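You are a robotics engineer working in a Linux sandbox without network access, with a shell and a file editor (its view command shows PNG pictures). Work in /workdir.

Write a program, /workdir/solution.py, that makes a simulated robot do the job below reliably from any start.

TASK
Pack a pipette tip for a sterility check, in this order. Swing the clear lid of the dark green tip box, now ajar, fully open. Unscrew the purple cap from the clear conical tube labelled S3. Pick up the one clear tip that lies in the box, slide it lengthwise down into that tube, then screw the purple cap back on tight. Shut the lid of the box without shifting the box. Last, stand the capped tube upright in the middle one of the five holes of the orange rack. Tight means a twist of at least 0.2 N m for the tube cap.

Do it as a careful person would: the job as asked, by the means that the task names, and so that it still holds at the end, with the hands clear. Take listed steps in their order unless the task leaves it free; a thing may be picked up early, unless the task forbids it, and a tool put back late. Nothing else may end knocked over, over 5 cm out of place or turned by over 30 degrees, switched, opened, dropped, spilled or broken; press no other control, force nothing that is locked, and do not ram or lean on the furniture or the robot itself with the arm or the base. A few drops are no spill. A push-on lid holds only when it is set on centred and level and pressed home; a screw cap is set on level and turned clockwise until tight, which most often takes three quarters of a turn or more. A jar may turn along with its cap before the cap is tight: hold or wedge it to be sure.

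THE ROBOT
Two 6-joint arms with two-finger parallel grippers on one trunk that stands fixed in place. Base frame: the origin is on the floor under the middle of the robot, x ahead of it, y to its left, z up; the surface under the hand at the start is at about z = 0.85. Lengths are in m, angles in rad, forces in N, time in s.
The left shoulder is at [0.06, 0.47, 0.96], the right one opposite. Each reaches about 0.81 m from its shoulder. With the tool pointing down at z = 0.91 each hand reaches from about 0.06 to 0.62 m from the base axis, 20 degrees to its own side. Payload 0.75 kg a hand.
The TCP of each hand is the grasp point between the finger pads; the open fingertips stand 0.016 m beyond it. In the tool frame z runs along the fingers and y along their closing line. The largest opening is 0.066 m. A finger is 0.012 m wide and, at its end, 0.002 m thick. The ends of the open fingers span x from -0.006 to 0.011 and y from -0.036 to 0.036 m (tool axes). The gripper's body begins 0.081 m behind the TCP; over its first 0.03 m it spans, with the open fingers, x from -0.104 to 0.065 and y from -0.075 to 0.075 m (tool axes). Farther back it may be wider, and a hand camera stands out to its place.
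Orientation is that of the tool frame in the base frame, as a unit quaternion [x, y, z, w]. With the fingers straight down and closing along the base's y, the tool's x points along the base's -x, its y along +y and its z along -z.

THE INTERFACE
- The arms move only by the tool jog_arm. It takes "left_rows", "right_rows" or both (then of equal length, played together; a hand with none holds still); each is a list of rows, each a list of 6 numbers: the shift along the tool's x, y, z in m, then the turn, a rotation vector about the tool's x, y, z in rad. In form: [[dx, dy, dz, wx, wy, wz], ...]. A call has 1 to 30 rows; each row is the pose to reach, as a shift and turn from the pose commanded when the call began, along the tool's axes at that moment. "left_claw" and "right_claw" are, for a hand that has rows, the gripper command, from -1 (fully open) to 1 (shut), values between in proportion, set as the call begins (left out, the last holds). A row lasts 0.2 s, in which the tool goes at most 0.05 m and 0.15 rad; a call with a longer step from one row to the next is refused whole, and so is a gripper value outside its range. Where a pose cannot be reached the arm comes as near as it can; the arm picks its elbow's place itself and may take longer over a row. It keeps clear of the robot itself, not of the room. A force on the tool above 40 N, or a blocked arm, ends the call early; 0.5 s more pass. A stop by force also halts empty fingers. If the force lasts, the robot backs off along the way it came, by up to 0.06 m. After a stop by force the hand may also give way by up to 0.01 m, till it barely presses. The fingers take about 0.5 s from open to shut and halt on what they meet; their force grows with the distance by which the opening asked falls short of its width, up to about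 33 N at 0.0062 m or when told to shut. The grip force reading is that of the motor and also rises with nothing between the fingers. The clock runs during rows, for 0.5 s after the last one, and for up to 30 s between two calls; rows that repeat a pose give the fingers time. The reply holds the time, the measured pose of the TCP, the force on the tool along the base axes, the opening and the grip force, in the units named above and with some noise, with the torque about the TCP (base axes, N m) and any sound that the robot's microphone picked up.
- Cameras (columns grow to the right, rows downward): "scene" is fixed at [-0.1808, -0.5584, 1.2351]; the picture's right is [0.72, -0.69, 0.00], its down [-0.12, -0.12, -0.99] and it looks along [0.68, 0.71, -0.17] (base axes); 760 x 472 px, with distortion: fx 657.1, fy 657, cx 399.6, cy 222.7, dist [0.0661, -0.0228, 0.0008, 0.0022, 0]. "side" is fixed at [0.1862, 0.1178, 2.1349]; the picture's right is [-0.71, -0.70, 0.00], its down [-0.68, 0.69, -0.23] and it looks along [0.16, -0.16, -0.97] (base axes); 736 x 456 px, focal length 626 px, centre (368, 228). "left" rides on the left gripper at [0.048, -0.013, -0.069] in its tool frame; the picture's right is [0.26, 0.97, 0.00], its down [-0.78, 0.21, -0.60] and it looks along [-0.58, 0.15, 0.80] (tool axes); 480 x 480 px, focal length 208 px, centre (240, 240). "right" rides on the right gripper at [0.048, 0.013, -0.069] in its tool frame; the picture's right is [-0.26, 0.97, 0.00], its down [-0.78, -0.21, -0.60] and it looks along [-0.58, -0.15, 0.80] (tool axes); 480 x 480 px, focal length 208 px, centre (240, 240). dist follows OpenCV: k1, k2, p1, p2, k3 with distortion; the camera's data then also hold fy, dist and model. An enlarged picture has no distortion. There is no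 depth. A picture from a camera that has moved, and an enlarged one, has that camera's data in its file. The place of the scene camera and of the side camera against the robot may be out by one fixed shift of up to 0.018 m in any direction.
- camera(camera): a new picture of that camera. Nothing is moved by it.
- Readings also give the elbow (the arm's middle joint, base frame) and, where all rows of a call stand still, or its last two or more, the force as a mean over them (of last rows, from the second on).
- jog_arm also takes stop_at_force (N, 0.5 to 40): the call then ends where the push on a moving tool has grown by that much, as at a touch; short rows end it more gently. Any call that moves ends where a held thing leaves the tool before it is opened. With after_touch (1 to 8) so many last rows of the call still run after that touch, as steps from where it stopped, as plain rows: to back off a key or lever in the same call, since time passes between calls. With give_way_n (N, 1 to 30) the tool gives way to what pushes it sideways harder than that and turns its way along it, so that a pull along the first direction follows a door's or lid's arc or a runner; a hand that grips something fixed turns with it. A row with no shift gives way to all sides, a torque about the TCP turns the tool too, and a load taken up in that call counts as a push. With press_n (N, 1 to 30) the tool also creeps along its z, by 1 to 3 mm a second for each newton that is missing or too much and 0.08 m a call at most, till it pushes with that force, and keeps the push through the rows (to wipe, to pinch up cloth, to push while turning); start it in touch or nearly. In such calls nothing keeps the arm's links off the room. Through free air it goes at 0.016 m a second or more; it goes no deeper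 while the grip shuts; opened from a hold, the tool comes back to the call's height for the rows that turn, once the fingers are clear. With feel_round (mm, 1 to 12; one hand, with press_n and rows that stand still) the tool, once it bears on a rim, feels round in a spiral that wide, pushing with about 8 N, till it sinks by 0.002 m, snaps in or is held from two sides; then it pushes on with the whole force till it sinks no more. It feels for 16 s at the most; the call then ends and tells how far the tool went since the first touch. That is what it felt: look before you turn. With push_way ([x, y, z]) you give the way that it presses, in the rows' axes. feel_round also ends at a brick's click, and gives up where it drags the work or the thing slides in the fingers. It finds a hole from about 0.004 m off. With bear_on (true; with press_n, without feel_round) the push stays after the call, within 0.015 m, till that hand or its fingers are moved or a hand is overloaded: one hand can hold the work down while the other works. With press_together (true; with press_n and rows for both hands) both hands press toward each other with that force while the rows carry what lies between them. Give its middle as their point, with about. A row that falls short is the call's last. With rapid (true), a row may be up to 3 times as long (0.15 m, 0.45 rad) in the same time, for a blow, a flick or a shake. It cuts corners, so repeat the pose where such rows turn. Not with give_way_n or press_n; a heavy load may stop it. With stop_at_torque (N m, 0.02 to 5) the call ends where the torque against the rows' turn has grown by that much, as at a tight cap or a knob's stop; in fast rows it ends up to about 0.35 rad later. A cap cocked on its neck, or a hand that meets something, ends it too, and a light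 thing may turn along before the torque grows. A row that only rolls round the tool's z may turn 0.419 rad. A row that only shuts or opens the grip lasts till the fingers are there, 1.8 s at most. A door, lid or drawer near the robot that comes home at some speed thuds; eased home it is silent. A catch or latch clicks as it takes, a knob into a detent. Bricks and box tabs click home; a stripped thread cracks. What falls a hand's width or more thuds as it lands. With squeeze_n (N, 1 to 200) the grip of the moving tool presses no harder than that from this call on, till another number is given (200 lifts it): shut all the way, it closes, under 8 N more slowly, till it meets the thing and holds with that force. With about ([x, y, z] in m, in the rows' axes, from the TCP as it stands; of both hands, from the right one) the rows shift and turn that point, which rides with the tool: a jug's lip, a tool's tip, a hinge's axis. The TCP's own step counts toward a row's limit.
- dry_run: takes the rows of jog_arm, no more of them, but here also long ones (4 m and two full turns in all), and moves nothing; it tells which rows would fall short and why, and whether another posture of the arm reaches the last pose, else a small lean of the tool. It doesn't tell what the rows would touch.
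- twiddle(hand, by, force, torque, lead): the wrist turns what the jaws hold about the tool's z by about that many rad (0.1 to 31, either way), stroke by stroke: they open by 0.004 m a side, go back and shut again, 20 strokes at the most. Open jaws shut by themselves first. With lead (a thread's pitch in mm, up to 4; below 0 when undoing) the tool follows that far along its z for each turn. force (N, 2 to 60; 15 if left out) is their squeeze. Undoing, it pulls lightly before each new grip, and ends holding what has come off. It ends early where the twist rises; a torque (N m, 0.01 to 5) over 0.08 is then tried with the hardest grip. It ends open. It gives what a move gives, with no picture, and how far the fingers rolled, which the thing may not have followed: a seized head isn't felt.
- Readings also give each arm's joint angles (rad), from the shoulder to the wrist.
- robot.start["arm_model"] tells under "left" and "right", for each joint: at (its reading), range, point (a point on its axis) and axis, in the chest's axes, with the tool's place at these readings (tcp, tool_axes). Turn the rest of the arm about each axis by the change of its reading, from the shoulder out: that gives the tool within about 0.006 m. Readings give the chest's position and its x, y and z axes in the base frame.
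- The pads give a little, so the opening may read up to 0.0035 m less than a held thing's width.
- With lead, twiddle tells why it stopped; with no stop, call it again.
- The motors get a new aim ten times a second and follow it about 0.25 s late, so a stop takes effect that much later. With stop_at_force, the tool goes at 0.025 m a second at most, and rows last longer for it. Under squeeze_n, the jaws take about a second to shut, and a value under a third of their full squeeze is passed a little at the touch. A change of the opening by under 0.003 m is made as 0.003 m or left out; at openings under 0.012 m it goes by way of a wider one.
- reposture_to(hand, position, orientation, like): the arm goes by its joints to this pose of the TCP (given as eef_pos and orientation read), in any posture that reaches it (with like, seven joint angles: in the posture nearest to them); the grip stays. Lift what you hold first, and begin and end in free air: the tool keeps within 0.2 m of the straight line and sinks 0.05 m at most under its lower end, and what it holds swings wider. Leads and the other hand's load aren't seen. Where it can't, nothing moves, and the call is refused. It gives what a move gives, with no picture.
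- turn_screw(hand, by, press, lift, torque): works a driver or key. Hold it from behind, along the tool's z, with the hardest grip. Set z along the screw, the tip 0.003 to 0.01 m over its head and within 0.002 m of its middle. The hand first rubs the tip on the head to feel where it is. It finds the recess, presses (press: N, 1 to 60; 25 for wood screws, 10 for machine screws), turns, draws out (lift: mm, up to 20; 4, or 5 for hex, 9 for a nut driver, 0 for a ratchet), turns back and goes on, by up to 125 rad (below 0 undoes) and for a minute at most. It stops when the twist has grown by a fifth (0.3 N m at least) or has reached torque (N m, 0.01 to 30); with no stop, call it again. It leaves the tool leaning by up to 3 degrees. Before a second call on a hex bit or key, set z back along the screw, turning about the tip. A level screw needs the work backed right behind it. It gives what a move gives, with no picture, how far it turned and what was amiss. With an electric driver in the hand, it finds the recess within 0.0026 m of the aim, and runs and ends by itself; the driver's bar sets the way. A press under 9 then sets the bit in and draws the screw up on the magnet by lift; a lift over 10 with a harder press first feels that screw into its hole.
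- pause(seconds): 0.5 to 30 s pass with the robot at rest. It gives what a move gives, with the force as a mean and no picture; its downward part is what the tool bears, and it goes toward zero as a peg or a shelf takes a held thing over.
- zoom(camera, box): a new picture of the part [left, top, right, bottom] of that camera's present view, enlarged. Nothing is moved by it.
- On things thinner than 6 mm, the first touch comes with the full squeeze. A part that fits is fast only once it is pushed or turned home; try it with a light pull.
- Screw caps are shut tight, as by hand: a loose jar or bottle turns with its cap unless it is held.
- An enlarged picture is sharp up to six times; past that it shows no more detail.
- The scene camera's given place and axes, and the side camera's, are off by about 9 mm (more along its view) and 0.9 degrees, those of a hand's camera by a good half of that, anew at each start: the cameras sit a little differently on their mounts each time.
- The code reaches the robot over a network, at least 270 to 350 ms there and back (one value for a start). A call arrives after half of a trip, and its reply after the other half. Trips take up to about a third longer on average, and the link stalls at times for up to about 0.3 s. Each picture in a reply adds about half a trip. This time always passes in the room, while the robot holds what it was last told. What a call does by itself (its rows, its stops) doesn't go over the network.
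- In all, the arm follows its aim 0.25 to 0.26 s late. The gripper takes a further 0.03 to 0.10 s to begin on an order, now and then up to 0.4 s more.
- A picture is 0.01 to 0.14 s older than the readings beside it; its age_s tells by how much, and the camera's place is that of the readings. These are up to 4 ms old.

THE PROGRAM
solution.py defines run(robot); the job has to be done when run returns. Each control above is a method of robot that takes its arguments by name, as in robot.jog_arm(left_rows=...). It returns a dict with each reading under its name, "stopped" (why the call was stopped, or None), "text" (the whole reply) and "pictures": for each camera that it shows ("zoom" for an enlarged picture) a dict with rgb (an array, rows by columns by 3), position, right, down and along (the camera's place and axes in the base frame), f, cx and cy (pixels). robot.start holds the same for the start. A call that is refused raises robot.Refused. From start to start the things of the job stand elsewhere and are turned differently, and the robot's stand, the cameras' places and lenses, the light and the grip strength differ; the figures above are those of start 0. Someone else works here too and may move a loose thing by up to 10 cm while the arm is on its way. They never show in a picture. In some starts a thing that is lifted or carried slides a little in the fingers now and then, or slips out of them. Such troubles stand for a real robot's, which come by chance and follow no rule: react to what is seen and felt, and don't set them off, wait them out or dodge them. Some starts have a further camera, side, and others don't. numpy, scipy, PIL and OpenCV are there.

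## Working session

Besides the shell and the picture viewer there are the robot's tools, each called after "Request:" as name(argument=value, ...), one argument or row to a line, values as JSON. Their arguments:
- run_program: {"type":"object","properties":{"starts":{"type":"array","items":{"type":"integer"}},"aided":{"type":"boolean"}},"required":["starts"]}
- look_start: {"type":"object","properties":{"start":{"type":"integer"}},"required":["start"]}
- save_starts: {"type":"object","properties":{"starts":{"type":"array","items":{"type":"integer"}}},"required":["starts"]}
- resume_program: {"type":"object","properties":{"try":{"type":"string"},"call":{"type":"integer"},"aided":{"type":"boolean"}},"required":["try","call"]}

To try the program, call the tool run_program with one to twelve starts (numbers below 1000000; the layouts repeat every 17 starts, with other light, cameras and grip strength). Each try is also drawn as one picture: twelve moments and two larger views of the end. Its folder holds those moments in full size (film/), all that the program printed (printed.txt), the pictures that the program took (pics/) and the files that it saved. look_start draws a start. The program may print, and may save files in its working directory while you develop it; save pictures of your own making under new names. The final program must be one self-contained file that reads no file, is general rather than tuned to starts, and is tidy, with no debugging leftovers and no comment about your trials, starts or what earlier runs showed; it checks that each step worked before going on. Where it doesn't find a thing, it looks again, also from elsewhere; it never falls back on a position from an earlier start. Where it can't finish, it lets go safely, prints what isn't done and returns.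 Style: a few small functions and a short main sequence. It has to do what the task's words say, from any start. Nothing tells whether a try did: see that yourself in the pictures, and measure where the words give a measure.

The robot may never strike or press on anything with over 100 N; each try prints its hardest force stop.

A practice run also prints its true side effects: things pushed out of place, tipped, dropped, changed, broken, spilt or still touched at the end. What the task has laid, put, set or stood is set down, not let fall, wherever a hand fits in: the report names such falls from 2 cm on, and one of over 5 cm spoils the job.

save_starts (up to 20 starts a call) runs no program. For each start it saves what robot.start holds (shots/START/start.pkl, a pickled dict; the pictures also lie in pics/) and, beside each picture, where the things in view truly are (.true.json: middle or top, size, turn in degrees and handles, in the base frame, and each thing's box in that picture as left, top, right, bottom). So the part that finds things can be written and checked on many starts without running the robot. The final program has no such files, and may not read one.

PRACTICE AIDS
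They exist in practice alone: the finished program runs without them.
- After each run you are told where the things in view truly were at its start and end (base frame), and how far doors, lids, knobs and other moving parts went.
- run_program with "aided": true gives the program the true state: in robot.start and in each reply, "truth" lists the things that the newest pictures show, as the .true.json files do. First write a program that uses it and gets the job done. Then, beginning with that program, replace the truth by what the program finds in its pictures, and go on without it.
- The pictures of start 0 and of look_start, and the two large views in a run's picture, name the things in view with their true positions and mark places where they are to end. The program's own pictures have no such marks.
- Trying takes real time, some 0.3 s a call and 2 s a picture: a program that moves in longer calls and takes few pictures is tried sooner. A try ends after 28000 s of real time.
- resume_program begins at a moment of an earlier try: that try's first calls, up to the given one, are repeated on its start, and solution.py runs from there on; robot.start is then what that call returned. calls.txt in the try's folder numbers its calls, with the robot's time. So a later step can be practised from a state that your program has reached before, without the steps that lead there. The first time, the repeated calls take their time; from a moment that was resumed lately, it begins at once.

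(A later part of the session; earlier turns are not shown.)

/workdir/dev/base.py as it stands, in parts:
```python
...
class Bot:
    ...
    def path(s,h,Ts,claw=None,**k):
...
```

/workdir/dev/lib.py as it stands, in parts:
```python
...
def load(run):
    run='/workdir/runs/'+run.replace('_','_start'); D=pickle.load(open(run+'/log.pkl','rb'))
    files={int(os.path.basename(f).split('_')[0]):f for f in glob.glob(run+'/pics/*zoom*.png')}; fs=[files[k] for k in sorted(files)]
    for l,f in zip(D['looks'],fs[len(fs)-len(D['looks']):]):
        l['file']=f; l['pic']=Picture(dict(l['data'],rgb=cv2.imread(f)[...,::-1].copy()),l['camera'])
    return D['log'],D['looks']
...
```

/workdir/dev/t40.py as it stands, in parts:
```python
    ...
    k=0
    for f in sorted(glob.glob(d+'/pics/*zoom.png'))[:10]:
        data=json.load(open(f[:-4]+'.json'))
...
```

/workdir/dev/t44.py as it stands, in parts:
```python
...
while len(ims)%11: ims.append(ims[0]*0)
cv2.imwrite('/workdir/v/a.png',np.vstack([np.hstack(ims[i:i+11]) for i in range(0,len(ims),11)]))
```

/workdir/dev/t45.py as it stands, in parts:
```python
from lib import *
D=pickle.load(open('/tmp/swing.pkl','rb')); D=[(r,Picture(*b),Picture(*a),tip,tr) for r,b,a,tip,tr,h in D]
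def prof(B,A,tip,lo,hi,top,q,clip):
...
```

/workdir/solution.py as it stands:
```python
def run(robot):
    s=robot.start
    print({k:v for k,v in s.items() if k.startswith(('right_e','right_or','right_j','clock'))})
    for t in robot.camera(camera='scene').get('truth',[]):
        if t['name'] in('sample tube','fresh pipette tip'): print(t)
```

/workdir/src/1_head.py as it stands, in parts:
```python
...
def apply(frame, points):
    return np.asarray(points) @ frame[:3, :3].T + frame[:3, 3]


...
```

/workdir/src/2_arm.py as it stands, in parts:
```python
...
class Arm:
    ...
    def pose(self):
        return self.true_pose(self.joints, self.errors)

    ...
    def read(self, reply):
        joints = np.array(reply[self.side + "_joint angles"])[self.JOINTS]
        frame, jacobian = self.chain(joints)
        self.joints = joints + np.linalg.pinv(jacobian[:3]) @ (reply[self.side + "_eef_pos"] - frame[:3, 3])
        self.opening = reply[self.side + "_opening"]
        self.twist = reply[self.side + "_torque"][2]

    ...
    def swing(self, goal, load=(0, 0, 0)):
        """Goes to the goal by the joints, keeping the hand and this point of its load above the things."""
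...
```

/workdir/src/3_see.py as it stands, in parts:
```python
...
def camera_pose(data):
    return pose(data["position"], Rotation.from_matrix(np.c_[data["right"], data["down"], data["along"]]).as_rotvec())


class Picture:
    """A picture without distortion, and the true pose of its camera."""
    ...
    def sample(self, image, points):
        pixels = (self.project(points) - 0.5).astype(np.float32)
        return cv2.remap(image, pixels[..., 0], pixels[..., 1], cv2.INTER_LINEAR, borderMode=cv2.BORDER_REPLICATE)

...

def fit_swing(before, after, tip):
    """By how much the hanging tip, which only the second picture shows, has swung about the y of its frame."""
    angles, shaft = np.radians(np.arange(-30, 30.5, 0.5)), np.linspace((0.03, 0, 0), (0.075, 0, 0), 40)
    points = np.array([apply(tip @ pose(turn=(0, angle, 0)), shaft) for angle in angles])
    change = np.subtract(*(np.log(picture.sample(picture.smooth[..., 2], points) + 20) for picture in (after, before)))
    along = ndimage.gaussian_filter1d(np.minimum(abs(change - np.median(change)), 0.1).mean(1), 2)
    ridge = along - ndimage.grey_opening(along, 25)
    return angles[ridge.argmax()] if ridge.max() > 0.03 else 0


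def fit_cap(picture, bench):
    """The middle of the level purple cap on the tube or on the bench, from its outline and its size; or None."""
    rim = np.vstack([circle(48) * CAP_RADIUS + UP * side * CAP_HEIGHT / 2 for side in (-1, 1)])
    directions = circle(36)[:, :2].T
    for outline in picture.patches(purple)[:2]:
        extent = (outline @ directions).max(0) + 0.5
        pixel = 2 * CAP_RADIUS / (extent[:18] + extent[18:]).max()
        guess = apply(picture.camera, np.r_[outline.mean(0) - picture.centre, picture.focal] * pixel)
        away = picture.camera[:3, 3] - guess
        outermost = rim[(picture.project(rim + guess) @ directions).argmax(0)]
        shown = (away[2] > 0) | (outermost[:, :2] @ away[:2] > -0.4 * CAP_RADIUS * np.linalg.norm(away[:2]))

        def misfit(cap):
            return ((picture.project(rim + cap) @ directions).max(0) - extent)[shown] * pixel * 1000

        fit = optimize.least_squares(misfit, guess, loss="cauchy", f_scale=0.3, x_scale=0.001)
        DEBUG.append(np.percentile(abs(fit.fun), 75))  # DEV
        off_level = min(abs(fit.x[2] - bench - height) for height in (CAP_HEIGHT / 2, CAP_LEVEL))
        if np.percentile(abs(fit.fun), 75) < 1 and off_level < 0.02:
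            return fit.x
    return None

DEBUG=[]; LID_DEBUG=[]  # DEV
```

```bash
cd /workdir && python3 - <<'E'
p='src/3_see.py'; s=open(p).read()
old=s[s.index('def fit_swing'):s.index('def fit_cap(')]
new='''def fit_swing(before, after, tip):
    """By how much the hanging tip has swung about the y of its frame; it is a light streak in the second picture."""
    angles, shaft = np.radians(np.arange(-30, 15.5, 0.5)), np.linspace((0.04, 0, 0), (0.08, 0, 0), 40)
    points = np.array([apply(tip @ pose(turn=(0, angle, 0)), shaft) for angle in angles])
    change = np.subtract(*(np.log(picture.sample(picture.smooth[..., 2], points) + 20) for picture in (after, before)))
    lighter = ndimage.gaussian_filter1d(np.clip(change - np.median(change), 0, 0.1), 2, axis=0)
    along = np.percentile(lighter, 35, axis=1)
    ridge = along - ndimage.grey_opening(along, 25)
    return angles[ridge.argmax()] if ridge.max() > 0.015 else 0


'''
open(p,'w').write(s.replace(old,new))
E
cd dev && python3 - <<'E'
from lib import *
D=pickle.load(open('/tmp/swing.pkl','rb'))
print([round(float(np.degrees(fit_swing(Picture(*b),Picture(*a),tip))),1) for r,b,a,tip,tr,h in D])
d='/workdir/runs/030_start643983/pics/'; fs=sorted(glob.glob(d+'*zoom.png'))[-15:]; ims=[]
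for f in fs:
    data=json.load(open(f[:-4]+'.json')); im=cv2.imread(f); data['rgb']=im[...,::-1].copy(); c=fit_cap(Picture(data,camera_pose(data)),0.85)
    print(os.path.basename(f)[:3],data['position'],None if c is None else c.round(3),np.round(DEBUG[-1],2))
    im=cv2.resize(im,(310,310),interpolation=cv2.INTER_AREA); cv2.putText(im,os.path.basename(f)[:3],(4,14),0,0.5,(0,0,255),1); ims.append(im)
cv2.imwrite('/workdir/v/a.png',np.vstack([np.hstack(ims[i:i+5]) for i in range(0,15,5)]))
E
```

```text
[-3.0, -2.0, -1.0, 2.0, -3.5, -6.5, -2.0, -2.0, -3.0, -1.0, -3.5, -3.0, -1.0, 0.0, -3.5, -1.0, -4.0, 0.5, -4.0, -11.5, -2.5, -3.0, -1.5, -2.5, 1.0, -1.5, -2.0, -3.0, -3.5, -3.0, -1.5, -1.5, -3.0, -0.5, -2.5, 0.5, -0.5, -2.0, -3.0, -3.5, 0.5, -2.0, -3.5, 1.5, -3.5, -3.0, -2.5, -3.5, -5.0, -4.5, -5.5, 1.5]Traceback (most recent call last):
  File "<stdin>", line 7, in <module>
IndexError: list index out of range
```

View /workdir/v/a.png

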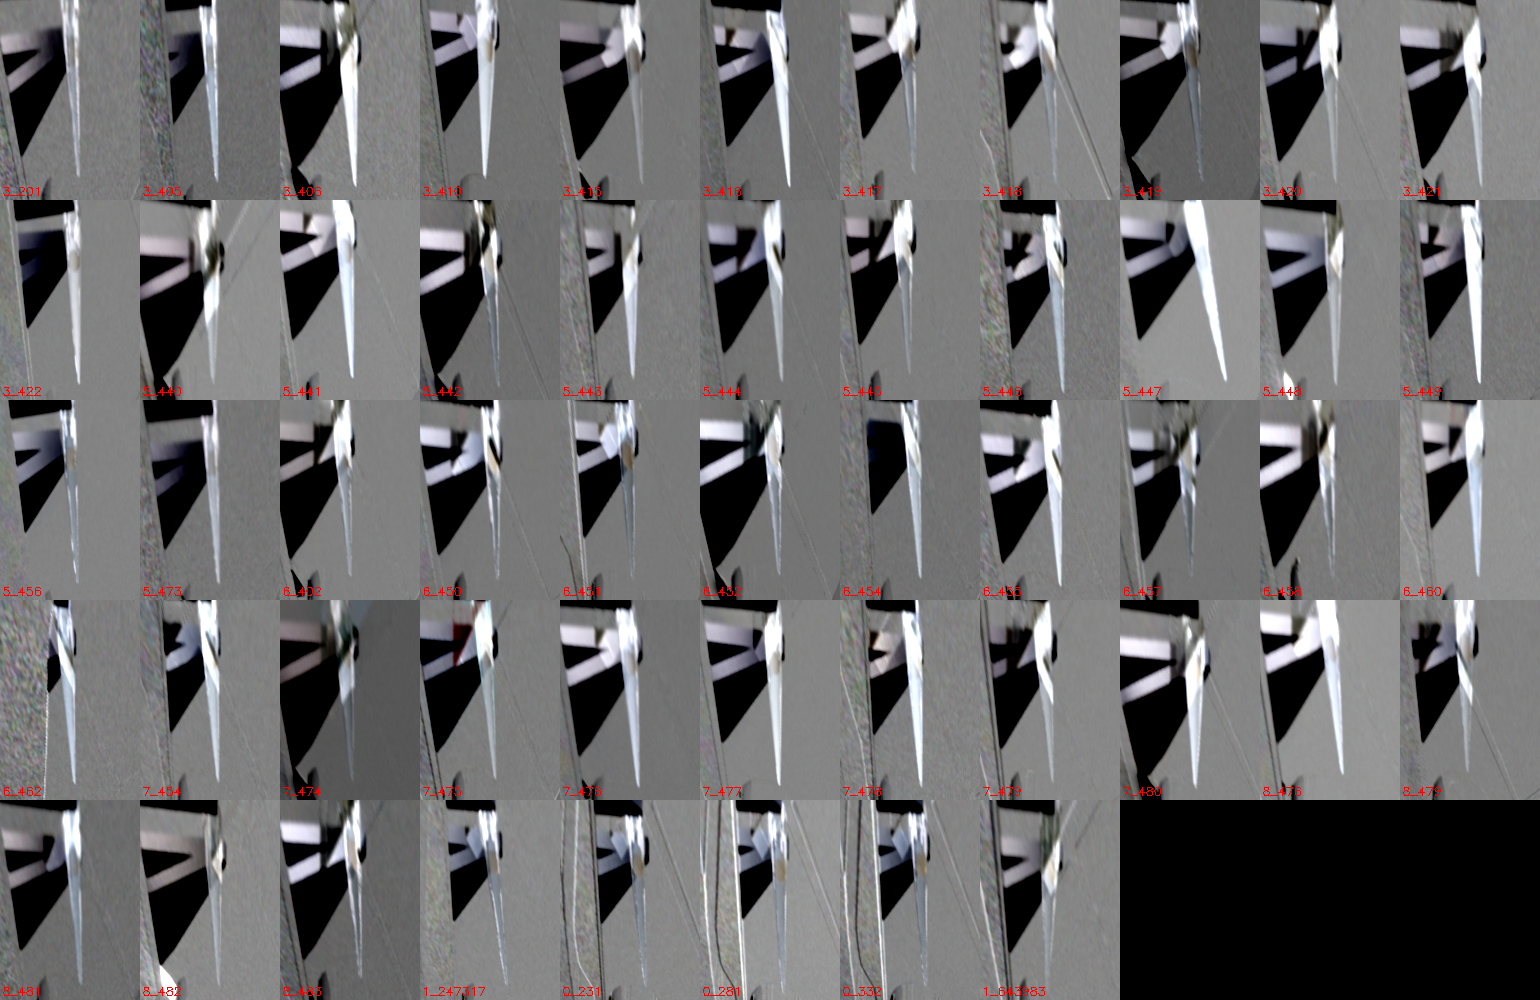

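```bash
cd /workdir && cat b.sh && ./b.sh && grep -c "DEV\|DEBUG" solution.py; awk 'length>120' solution.py | wc -l; wc -l solution.py; python -m pyflakes solution.py 2>&1 | head; python -c "import ast;ast.parse(open('solution.py').read())" && cp solution.py old/final_035.py && cp -r src old/src_035 && ls runs | tail -5
```

```text
#!/bin/bash
cd /workdir
if [ -z "$1" ]; then
python3 - <<'P'
import glob
parts=["".join(l for l in open(f) if "# DEV" not in l).strip("\n") for f in sorted(glob.glob("src/[0-9]*.py"))]
open("solution.py","w").write("\n\n\n".join(parts)+"\n")
P
else cat src/[0-9]*.py dev/wrap.py dev/$1.py > solution.py; fi; python3 -m py_compile solution.py && echo built
built
0
0
1235 solution.py
python3.13: No module named pyflakes
031_start247317
031_start643983
032_start247317
033_start247317
034_start247317
```

```bash
cd /workdir && sed -n 1,420p solution.py
```

```text
"""Pack a pipette tip into the sample tube and stand the capped tube in the rack.

The arms read their own pose some degrees off, so each is first calibrated against the grid of holes
in the tip box. After that, every thing is measured by the camera of the hand that is to touch it.
"""
from contextlib import suppress
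from math import radians

import cv2
import numpy as np
from scipy import ndimage, optimize
from scipy.spatial import cKDTree
from scipy.spatial.transform import Rotation

# Sizes of the things, in m. The box's frame lies in the middle of its tray, with x toward the hinge.
TRAY_HEIGHT = 0.090
HOLE_PITCH, HOLE_RADIUS = 0.0095, 0.0037
HOLES = np.array([[(i - 3.5) * HOLE_PITCH, (j - 5.5) * HOLE_PITCH, 0] for i in range(8) for j in range(12)])
HINGE = np.array([0.050, 0, -0.013])
LID_DEPTH, LID_HALF_WIDTH, LID_HEIGHT, LID_OPEN = 0.098, 0.0645, 0.032, radians(115)
CAP_RADIUS, CAP_HEIGHT, CAP_LEVEL = 0.0175, 0.012, 0.110
TUBE_RADIUS = 0.014
RACK_HEIGHT, RACK_FLOOR, RACK_HOLE_RADIUS = 0.055, 0.004, 0.0157
RACK_HOLES = np.array([[0, 0.042 * k, 0] for k in range(-2, 3)])
IN_RACK = RACK_FLOOR + CAP_LEVEL - RACK_HEIGHT  # how far the cap of the racked tube is over the rack
TIP_LENGTH, TIP_RADIUS, FILTER_RADIUS = 0.088, 0.0045, 0.0018
FINGER_END, OPEN = 0.016, 0.066
THREAD = 0.004  # how much higher the cap sits when it is loose
STROKE = radians(160)  # how far the hand turns the cap with one grip
TIGHT = 0.2  # N m
MOST_LEAN = radians(28)  # a hand that leans more can't see the foot of the tube that it carries
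HEADROOM = 1.04  # a hand above this height clears the things of the job
UP = np.array([0, 0, 1.0])


class Trouble(Exception):
    """A step can't be finished."""


# ---------------------------------------------------------------- geometry

def pose(position=(0, 0, 0), turn=(0, 0, 0)):
    matrix = np.eye(4)
    matrix[:3, :3] = cv2.Rodrigues(np.array(turn, float))[0]
    matrix[:3, 3] = position
    return matrix


def inverse(frame):
    return np.linalg.inv(frame)


def turn_of(frame):
    return Rotation.from_matrix(frame[:3, :3]).as_rotvec()


def apply(frame, points):
    return np.asarray(points) @ frame[:3, :3].T + frame[:3, 3]


def moved(frame, shift):
    return pose(shift) @ frame


def bearing(vector):
    return np.arctan2(vector[1], vector[0])


def hand_pose(position, heading, pitch=0.0, roll=0.0):
    """A tool pose whose fingers lean by pitch from straight down toward the heading."""
    return pose(position, UP * heading) @ pose(turn=(0, np.pi - pitch, 0)) @ pose(turn=UP * roll)


def between(start, end, step=0.015, angle=0.08):
    """Poses along the straight way from start to end."""
    shift, turn = end[:3, 3] - start[:3, 3], turn_of(inverse(start) @ end)
    count = int(max(np.linalg.norm(shift) / step, np.linalg.norm(turn) / angle)) + 1
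    return [moved(start, shift * part) @ pose(turn=turn * part) for part in np.arange(1, count + 1) / count]


def circle(count):
    angles = np.arange(count) * 2 * np.pi / count
    return np.c_[np.cos(angles), np.sin(angles), np.zeros(count)]


# ---------------------------------------------------------------- the arms

class Arm:
    """One arm. It takes and gives true poses, and makes up for its misreadings and its friction."""

    JOINTS = [0, 1, 3, 4, 5, 6]
    ERROR_SIZES = np.r_[np.radians([2, 0.6, 0.6, 4, 3, 3]), [0.006] * 6, np.radians([0.4] * 3)]
    OUTLINE = [(0, -0.036, FINGER_END), (0, 0.036, FINGER_END), (0.066, 0, -0.078), (-0.125, 0, -0.1), (0.04, 0, -0.2),
               (0.022, -0.075, -0.08), (0.022, 0.075, -0.08)]

    def __init__(self, robot, side):
        self.robot, self.side, self.other = robot, side, None
        model = robot.start["arm_model"][side]
        chest = np.array(robot.start["chest position"])
        self.zero, self.limits, self.points, axes = (
            np.array(model[key])[self.JOINTS] for key in ("at", "range", "point", "axis"))
        self.points += chest
        self.axes = axes / np.linalg.norm(axes, axis=1)[:, None]
        self.shoulder = self.points[1]
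        self.zero_pose = pose(chest + model["tcp"], Rotation.from_matrix(np.transpose(model["tool_axes"])).as_rotvec())
        self.errors = np.zeros(15)  # of the six joints, the base's place, the camera's place and its turn
        self.trim = np.zeros(6)  # what the aims have had to be corrected by
        self.source = None  # the pose in which the fingers took what they hold
        self.clicked = False  # whether a move of this arm has made a catch take
        self.read(robot.start)
        self.aim = self.joints.copy()
        self.mount = inverse(self.chain(self.joints)[0]) @ camera_pose(robot.start["pictures"][side])

    def chain(self, joints):
        """The tool's pose and Jacobian at these joint angles."""
        frame, points, axes = np.eye(4), [], []
        for point, axis, angle in zip(self.points, self.axes, joints - self.zero):
            points.append(apply(frame, point))
            axes.append(frame[:3, :3] @ axis)
            link = pose(turn=axis * angle)
            link[:3, 3] = point - link[:3, :3] @ point
            frame = frame @ link
        frame = frame @ self.zero_pose
        return frame, np.c_[np.cross(axes, frame[:3, 3] - points), axes].T

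    def true_pose(self, joints, errors):
        return moved(self.chain(joints + errors[:6])[0], errors[6:9])

    def true_camera(self, joints, given, errors):
        in_tool = inverse(self.chain(joints)[0]) @ given
        return self.true_pose(joints, errors) @ in_tool @ pose(errors[9:12], errors[12:])

    @property
    def pose(self):
        return self.true_pose(self.joints, self.errors)

    def solve(self, goal, joints):
        """The joint readings near these that bring the tool to the goal, or None."""
        for _ in range(25):
            frame, jacobian = self.chain(joints + self.errors[:6])
            miss = np.r_[goal[:3, 3] - self.errors[6:9] - frame[:3, 3], turn_of(goal[:3, :3] @ frame[:3, :3].T)]
            if np.linalg.norm(miss) < 1e-4:
                return joints
            step = jacobian.T @ np.linalg.solve(jacobian @ jacobian.T + 1e-5 * np.eye(6), miss)
            joints = np.clip(joints + step / max(1, abs(step).max() / 0.5), *self.limits.T)
        return None

    def reaches(self, goal):
        """Whether the wrist stays so near that the elbow is well bent; a straight arm misreads forces."""
        return 0.2 < np.linalg.norm(apply(goal, (0, 0, -0.2)) - self.errors[6:9] - self.shoulder) < 0.57

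    def posture(self, goal):
        """The joint readings for the goal with the forearm least twisted, or None."""
        waist = self.axes[0, 2] * bearing(apply(goal, (0, 0, -0.2)) - self.shoulder)
        found = [self.solve(goal, np.array([waist, 0, 1.3, 0, bend, 0])) for bend in (1.2, -0.8)]
        return min((joints for joints in found if joints is not None), key=lambda joints: abs(joints[3]), default=None)

    def read(self, reply):
        joints = np.array(reply[self.side + "_joint angles"])[self.JOINTS]
        frame, jacobian = self.chain(joints)
        self.joints = joints + np.linalg.pinv(jacobian[:3]) @ (reply[self.side + "_eef_pos"] - frame[:3, 3])
        self.opening = reply[self.side + "_opening"]
        self.twist = reply[self.side + "_torque"][2]

    def call(self, control, **arguments):
        reply = getattr(self.robot, control)(**arguments)
        self.read(reply)
        self.other.read(reply)
        self.clicked |= "click" in str(reply.get("heard"))
        return reply

    def lead(self, joints, way=0):
        """The aims that hold the joints here against gravity, or move them this way against friction."""
        load = np.sin(joints[1])
        sag = np.array([0, -1.0 - 0.75 * load, -0.4, 0, -0.03, 0])
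        friction = np.array([0.12, 0.95 + 0.55 * load, 0.43, 0.2, 0.2, 0.15])
        return joints + self.trim + np.radians(sag + way * friction)

    def jog(self, aims, opening=None, **options):
        """Plays these joint aims as the rows of one call."""
        start = inverse(self.chain(self.aim)[0])
        steps = [start @ self.chain(aim)[0] for aim in aims]
        options[self.side + "_rows"] = [[*step[:3, 3], *turn_of(step)] for step in steps]
        if opening is not None:
            options[self.side + "_claw"] = float(np.clip(1 - 2 * opening / OPEN, -1, 1))
        reply = self.call("jog_arm", **options)
        self.aim = self.joints if reply["stopped"] else aims[-1]
        return reply

    def follow(self, poses):
        """Leads the tool through these poses and lets the joints relax there."""
        if np.linalg.norm((self.chain(self.aim)[0] - self.chain(self.joints)[0])[:3, 3]) > 0.025:
            self.jog(np.linspace(self.aim, self.lead(self.joints), 10))
        joints, way, aims = self.joints, np.zeros(6), []
        for goal in poses:
            before, joints = joints, self.solve(goal, joints)
            if joints is None:
                raise Trouble(f"the {self.side} arm can't reach that far")
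            way = np.clip(way + (joints - before) / radians(0.1), -1, 1)
            aims.append(self.lead(joints, way))
        aims += [aims[-1]] * 2 + [self.lead(joints)]
        for first in range(0, len(aims), 30):
            reply = self.jog(aims[first:first + 30])
            if reply["stopped"]:
                raise Trouble(f"the {self.side} arm was stopped: {reply['stopped']}")
        self.trim = np.clip(self.trim + 0.35 * (joints - self.joints), -radians(0.7), radians(0.7))

    def go(self, goal, within=0.003, step=0.015):
        """Moves the tool straight to the goal and makes good what it falls short."""
        for attempt in range(9):
            self.follow(between(self.pose, goal, step))
            gap = inverse(goal) @ self.pose
            miss = max(np.linalg.norm(gap[:3, 3]), 0.1 * np.linalg.norm(turn_of(gap)))
            if miss < within + 0.0003 * attempt:
                break
            if attempt and miss > 0.01:
                raise Trouble(f"something is in the way of the {self.side} hand")

    def bear_down(self, depth):
        """Leaves the aim this far under the tool, so that it rests on what it holds."""
        self.jog([self.lead(self.solve(moved(self.pose, -UP * depth), self.joints))])

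    def swing(self, goal, load=(0, 0, 0)):
        """Goes to the goal by the joints, keeping the hand and this point of its load above the things."""
        def lowest(joints):
            return apply(self.true_pose(joints, self.errors), self.OUTLINE + [load])[:, 2].min()

        def raised(joints, height):
            return joints if lowest(joints) > height else raised(joints - (0, 0.02, 0, 0, 0, 0), height)

        end = self.posture(goal)
        if end is None:
            raise Trouble(f"the {self.side} arm can't reach that far")
        for height in HEADROOM + np.arange(0, 0.15, 0.02):
            way = [self.joints, raised(self.joints, height), raised(end, height), end]
            if min(map(lowest, np.linspace(way[1], way[2], 15))) > HEADROOM:
                break
        self.trim = np.zeros(6)
        for before, joints in zip(way, way[1:]):
            if joints is not before:
                self.reposture(joints)
        self.jog([self.lead(end)])

    def reposture(self, joints, tries=4):
        """Goes straight to these joint angles; in two legs where that is refused or stopped."""
        aim = self.lead(joints, np.clip((joints - self.joints) / 0.01, -1, 1))
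        frame = self.chain(aim)[0]
        try:
            reply = self.call("reposture_to", hand=self.side, position=frame[:3, 3].tolist(),
                              orientation=Rotation.from_matrix(frame[:3, :3]).as_quat().tolist(),
                              like=np.insert(aim, 2, 0).tolist())
            self.aim, hitch = (self.joints if reply["stopped"] else aim), reply["stopped"]
        except self.robot.Refused as refusal:
            hitch = str(refusal)
        if hitch and not tries:
            raise Trouble(f"the {self.side} arm can't get there: {hitch}")
        if hitch:
            self.reposture((self.joints + joints) / 2, tries - 1)
            self.reposture(joints, tries - 1)

    def grip(self, opening, force=200):
        self.jog([self.aim] * 6, opening, squeeze_n=force)

    def look(self, target=None, radius=None):
        """A picture by the hand's camera: all of its view, or enlarged round the target."""
        box = [0, 0, 480, 480]
        if target is not None:
            seen = apply(inverse(self.pose @ self.mount @ pose(self.errors[9:12], self.errors[12:])), target)
            half = int(np.clip(208 * radius * np.linalg.norm(seen) / seen[2] ** 2, 40, 240))
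            middle = np.clip(240 + 208 * seen[:2] / seen[2], half, 480 - half).astype(int)
            box = np.r_[middle - half, middle + half].tolist()
        data = self.robot.zoom(camera=self.side, box=box)["pictures"]["zoom"]
        return Picture(data, self.true_camera(self.joints, camera_pose(data), self.errors))


# ---------------------------------------------------------------- pictures

def camera_pose(data):
    return pose(data["position"], Rotation.from_matrix(np.c_[data["right"], data["down"], data["along"]]).as_rotvec())


class Picture:
    """A picture without distortion, and the true pose of its camera."""

    def __init__(self, data, camera):
        self.data, self.camera, self.rgb = data, camera, np.asarray(data["rgb"])
        self.focal, self.centre = data["f"], np.array([data["cx"], data["cy"]])
        self.grey = self.rgb[..., :2].astype(np.float32).mean(2)
        self.smooth = cv2.GaussianBlur(self.rgb.astype(np.float32), (0, 0), 1)

    def within(self, frame):
        """The same picture, taking and giving points in this frame."""
        return Picture(self.data, inverse(frame) @ self.camera)

    def project(self, points):
        seen = (points - self.camera[:3, 3]) @ self.camera[:3, :3]
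        return seen[..., :2] / np.maximum(seen[..., 2:], 1e-3) * self.focal + self.centre

    def shows(self, points):
        pixels = self.project(points)
        return ((pixels > 2) & (pixels < np.array(self.grey.shape[::-1]) - 2)).all(-1)

    def on_level(self, pixels, height):
        flat = (pixels - self.centre) / self.focal
        rays = flat @ self.camera[:3, :2].T + self.camera[:3, 2]
        return self.camera[:3, 3] + rays * (height - self.camera[2, 3]) / rays[..., 2:]

    def sample(self, image, points):
        pixels = (self.project(points) - 0.5).astype(np.float32)
        return cv2.remap(image, pixels[..., 0], pixels[..., 1], cv2.INTER_LINEAR, borderMode=cv2.BORDER_REPLICATE)

    def edges(self, image, points, normals, reach):
        """The pixels near these points where the image rises most along the normals, and by how much."""
        offsets = np.linspace(-reach, reach, 25)
        rise = ndimage.gaussian_filter1d(
            self.sample(image, points[:, None] + normals[:, None] * offsets[:, None]), 1.2, order=1, mode="nearest")
        peak = np.clip(rise.argmax(1), 1, 23)
        low, top, high = (rise[np.arange(len(points)), peak + side] for side in (-1, 0, 1))
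        offset = offsets[peak] + np.clip((low - high) / (2 * (low - 2 * top + high) - 1e-9), -1, 1) * reach / 12
        found = points + normals * offset[:, None]
        return self.project(found), top * ((top >= low) & (top >= high) & self.shows(found))

    def patches(self, colour):
        """The outlines of the patches of this colour, largest first."""
        mask = cv2.morphologyEx(colour(self.smooth).astype(np.uint8), cv2.MORPH_OPEN, np.ones((3, 3)))
        outlines = cv2.findContours(mask, cv2.RETR_EXTERNAL, cv2.CHAIN_APPROX_NONE)[0]
        return [line[:, 0] + 0.5 for line in sorted(outlines, key=cv2.contourArea, reverse=True) if len(line) > 25]


def green(rgb):
    return cv2.inRange(cv2.cvtColor(rgb / 255, cv2.COLOR_RGB2HSV), (95, 0.15, 0.06), (190, 1, 0.55))


def orange(rgb):
    return cv2.inRange(cv2.cvtColor(rgb / 255, cv2.COLOR_RGB2HSV), (22, 0.45, 0.25), (62, 1, 1))


def purple(rgb):
    """Red and blue both outweigh green; their product does so in warm and in cold light alike."""
    red, blue = np.moveaxis(np.log((rgb[..., ::2] + 12) / (rgb[..., 1:2] + 12)), -1, 0)
    return (red + blue > 0.27) & (red > 0) & (blue > 0.02) & (red - blue < 0.35)


def plane(centre, half, step):
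    """A level square of points round the centre."""
    along = np.arange(-half, half, step)
    return np.stack(np.broadcast_arrays(centre[0] + along[:, None], centre[1] + along, centre[2]), -1)


def dark_spots(picture, guess, radius, contrast):
    """Where the level of the guess shows round dark spots of about this radius."""
    points = plane(guess, 35 * radius, radius / 7.4)
    image = np.log(picture.sample(picture.grey, points) + 20)
    xx, yy, xy = (ndimage.gaussian_filter(image, 4.4, order=order) * 4.4 ** 2 for order in ((2, 0), (0, 2), (1, 1)))
    spot = ((xx + yy) / 2 - np.hypot((xx - yy) / 2, xy)) * ndimage.binary_erosion(picture.shows(points), iterations=7)
    return points[(spot == ndimage.maximum_filter(spot, 11)) & (spot > contrast)]


def grow_lattice(spots, seed, step):
    """The cells of a square lattice, grown from the seed, that have a spot, and their spots."""
    cells = np.mgrid[-12:13, -12:13].reshape(2, -1).T.astype(float)
    warp = np.array([[step[0], -step[1], seed[0]], [step[1], step[0], seed[1]], [0, 0, 1]])
    for reach in (1, 2, 3, 5, 8, 12, 12):
        near = cells[abs(cells).max(1) <= reach]
        distance, index = spots.query(cv2.perspectiveTransform(near[None], warp)[0])
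        hit = distance < (0.0025 if reach == 1 else 0.0015)
        warp = cv2.findHomography(near[hit], spots.data[index[hit]])[0] if hit.sum() >= 7 else None
        if warp is None:
            return cells[:0], index[:0]
    return near[hit], index[hit]


def match_holes(picture, guess):
    """Holes of the tray, in the box's frame, and their pixels; or None."""
    points = dark_spots(picture, guess, HOLE_RADIUS, 0.012)
    if len(points) < 45:
        return None
    spots = cKDTree(points[:, :2])
    distance, neighbours = spots.query(spots.data, 9)
    steps = spots.data[neighbours[:, 1:]] - spots.data[:, None]
    disorder = abs(distance[:, 1:5] - HOLE_PITCH).max(1) + np.linalg.norm(steps.sum(1), axis=1)
    cells, index = max((grow_lattice(spots, spots.data[k], max(steps[k, :4], key=lambda step: step[0]))
                        for k in np.argsort(disorder)[:5]), key=lambda found: len(found[0]))
    middles = np.mgrid[-3.5:4, -5.5:6].reshape(2, -1).T
    inside = (abs(cells - middles[:, None]) < (4, 6)).all(2)
    second, best = np.argsort(inside.sum(1))[-2:]
    if inside[best].sum() < max(45, inside[second].sum() + 3):
        return None
    holes = np.pad((cells[inside[best]] - middles[best]) * HOLE_PITCH, ((0, 0), (0, 1)))
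    return holes, picture.project(points[index[inside[best]]])


def fit_rims(picture, frame, holes, radius, reaches, freedom):
    """The frame of a plate with these dark holes, the share of their rims that shows, and its scatter in mm."""
    count = int(radius / 0.0003)
    centres, normals = np.repeat(holes, count, 0), np.tile(circle(count), (len(holes), 1))
    for reach in reaches:
        pixels, strength = picture.within(frame).edges(picture.grey, centres + normals * radius, normals, reach)
        clear = strength > 0.3 * np.percentile(strength, 75)
        if clear.mean() < 0.3:
            return frame, 0, np.inf

        def misfit(v):
            rims = picture.within(frame @ pose(v[:3], v[3:6] * freedom)).on_level(pixels[clear], 0)
            return (np.linalg.norm(rims - centres[clear], axis=1) - radius - v[6]) * 1000

        fit = optimize.least_squares(misfit, np.zeros(7), loss="cauchy", f_scale=0.12, x_scale=[1, 1, 1, 10, 10, 10, 1])
        frame = frame @ pose(fit.x[:3], fit.x[3:6] * freedom)
    return frame, clear.mean(), np.median(abs(fit.fun))


def fit_tray(picture, guess):
    """The box's frame, or None."""
    match = match_holes(picture, guess)
    if match is None:
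        return None
    holes, pixels = match
    box = pose(guess)
    shift = optimize.least_squares(lambda v: (picture.project(apply(box @ pose(v[:3], v[3:]), holes)) - pixels).ravel(),
                                   np.zeros(6), loss="soft_l1").x
```

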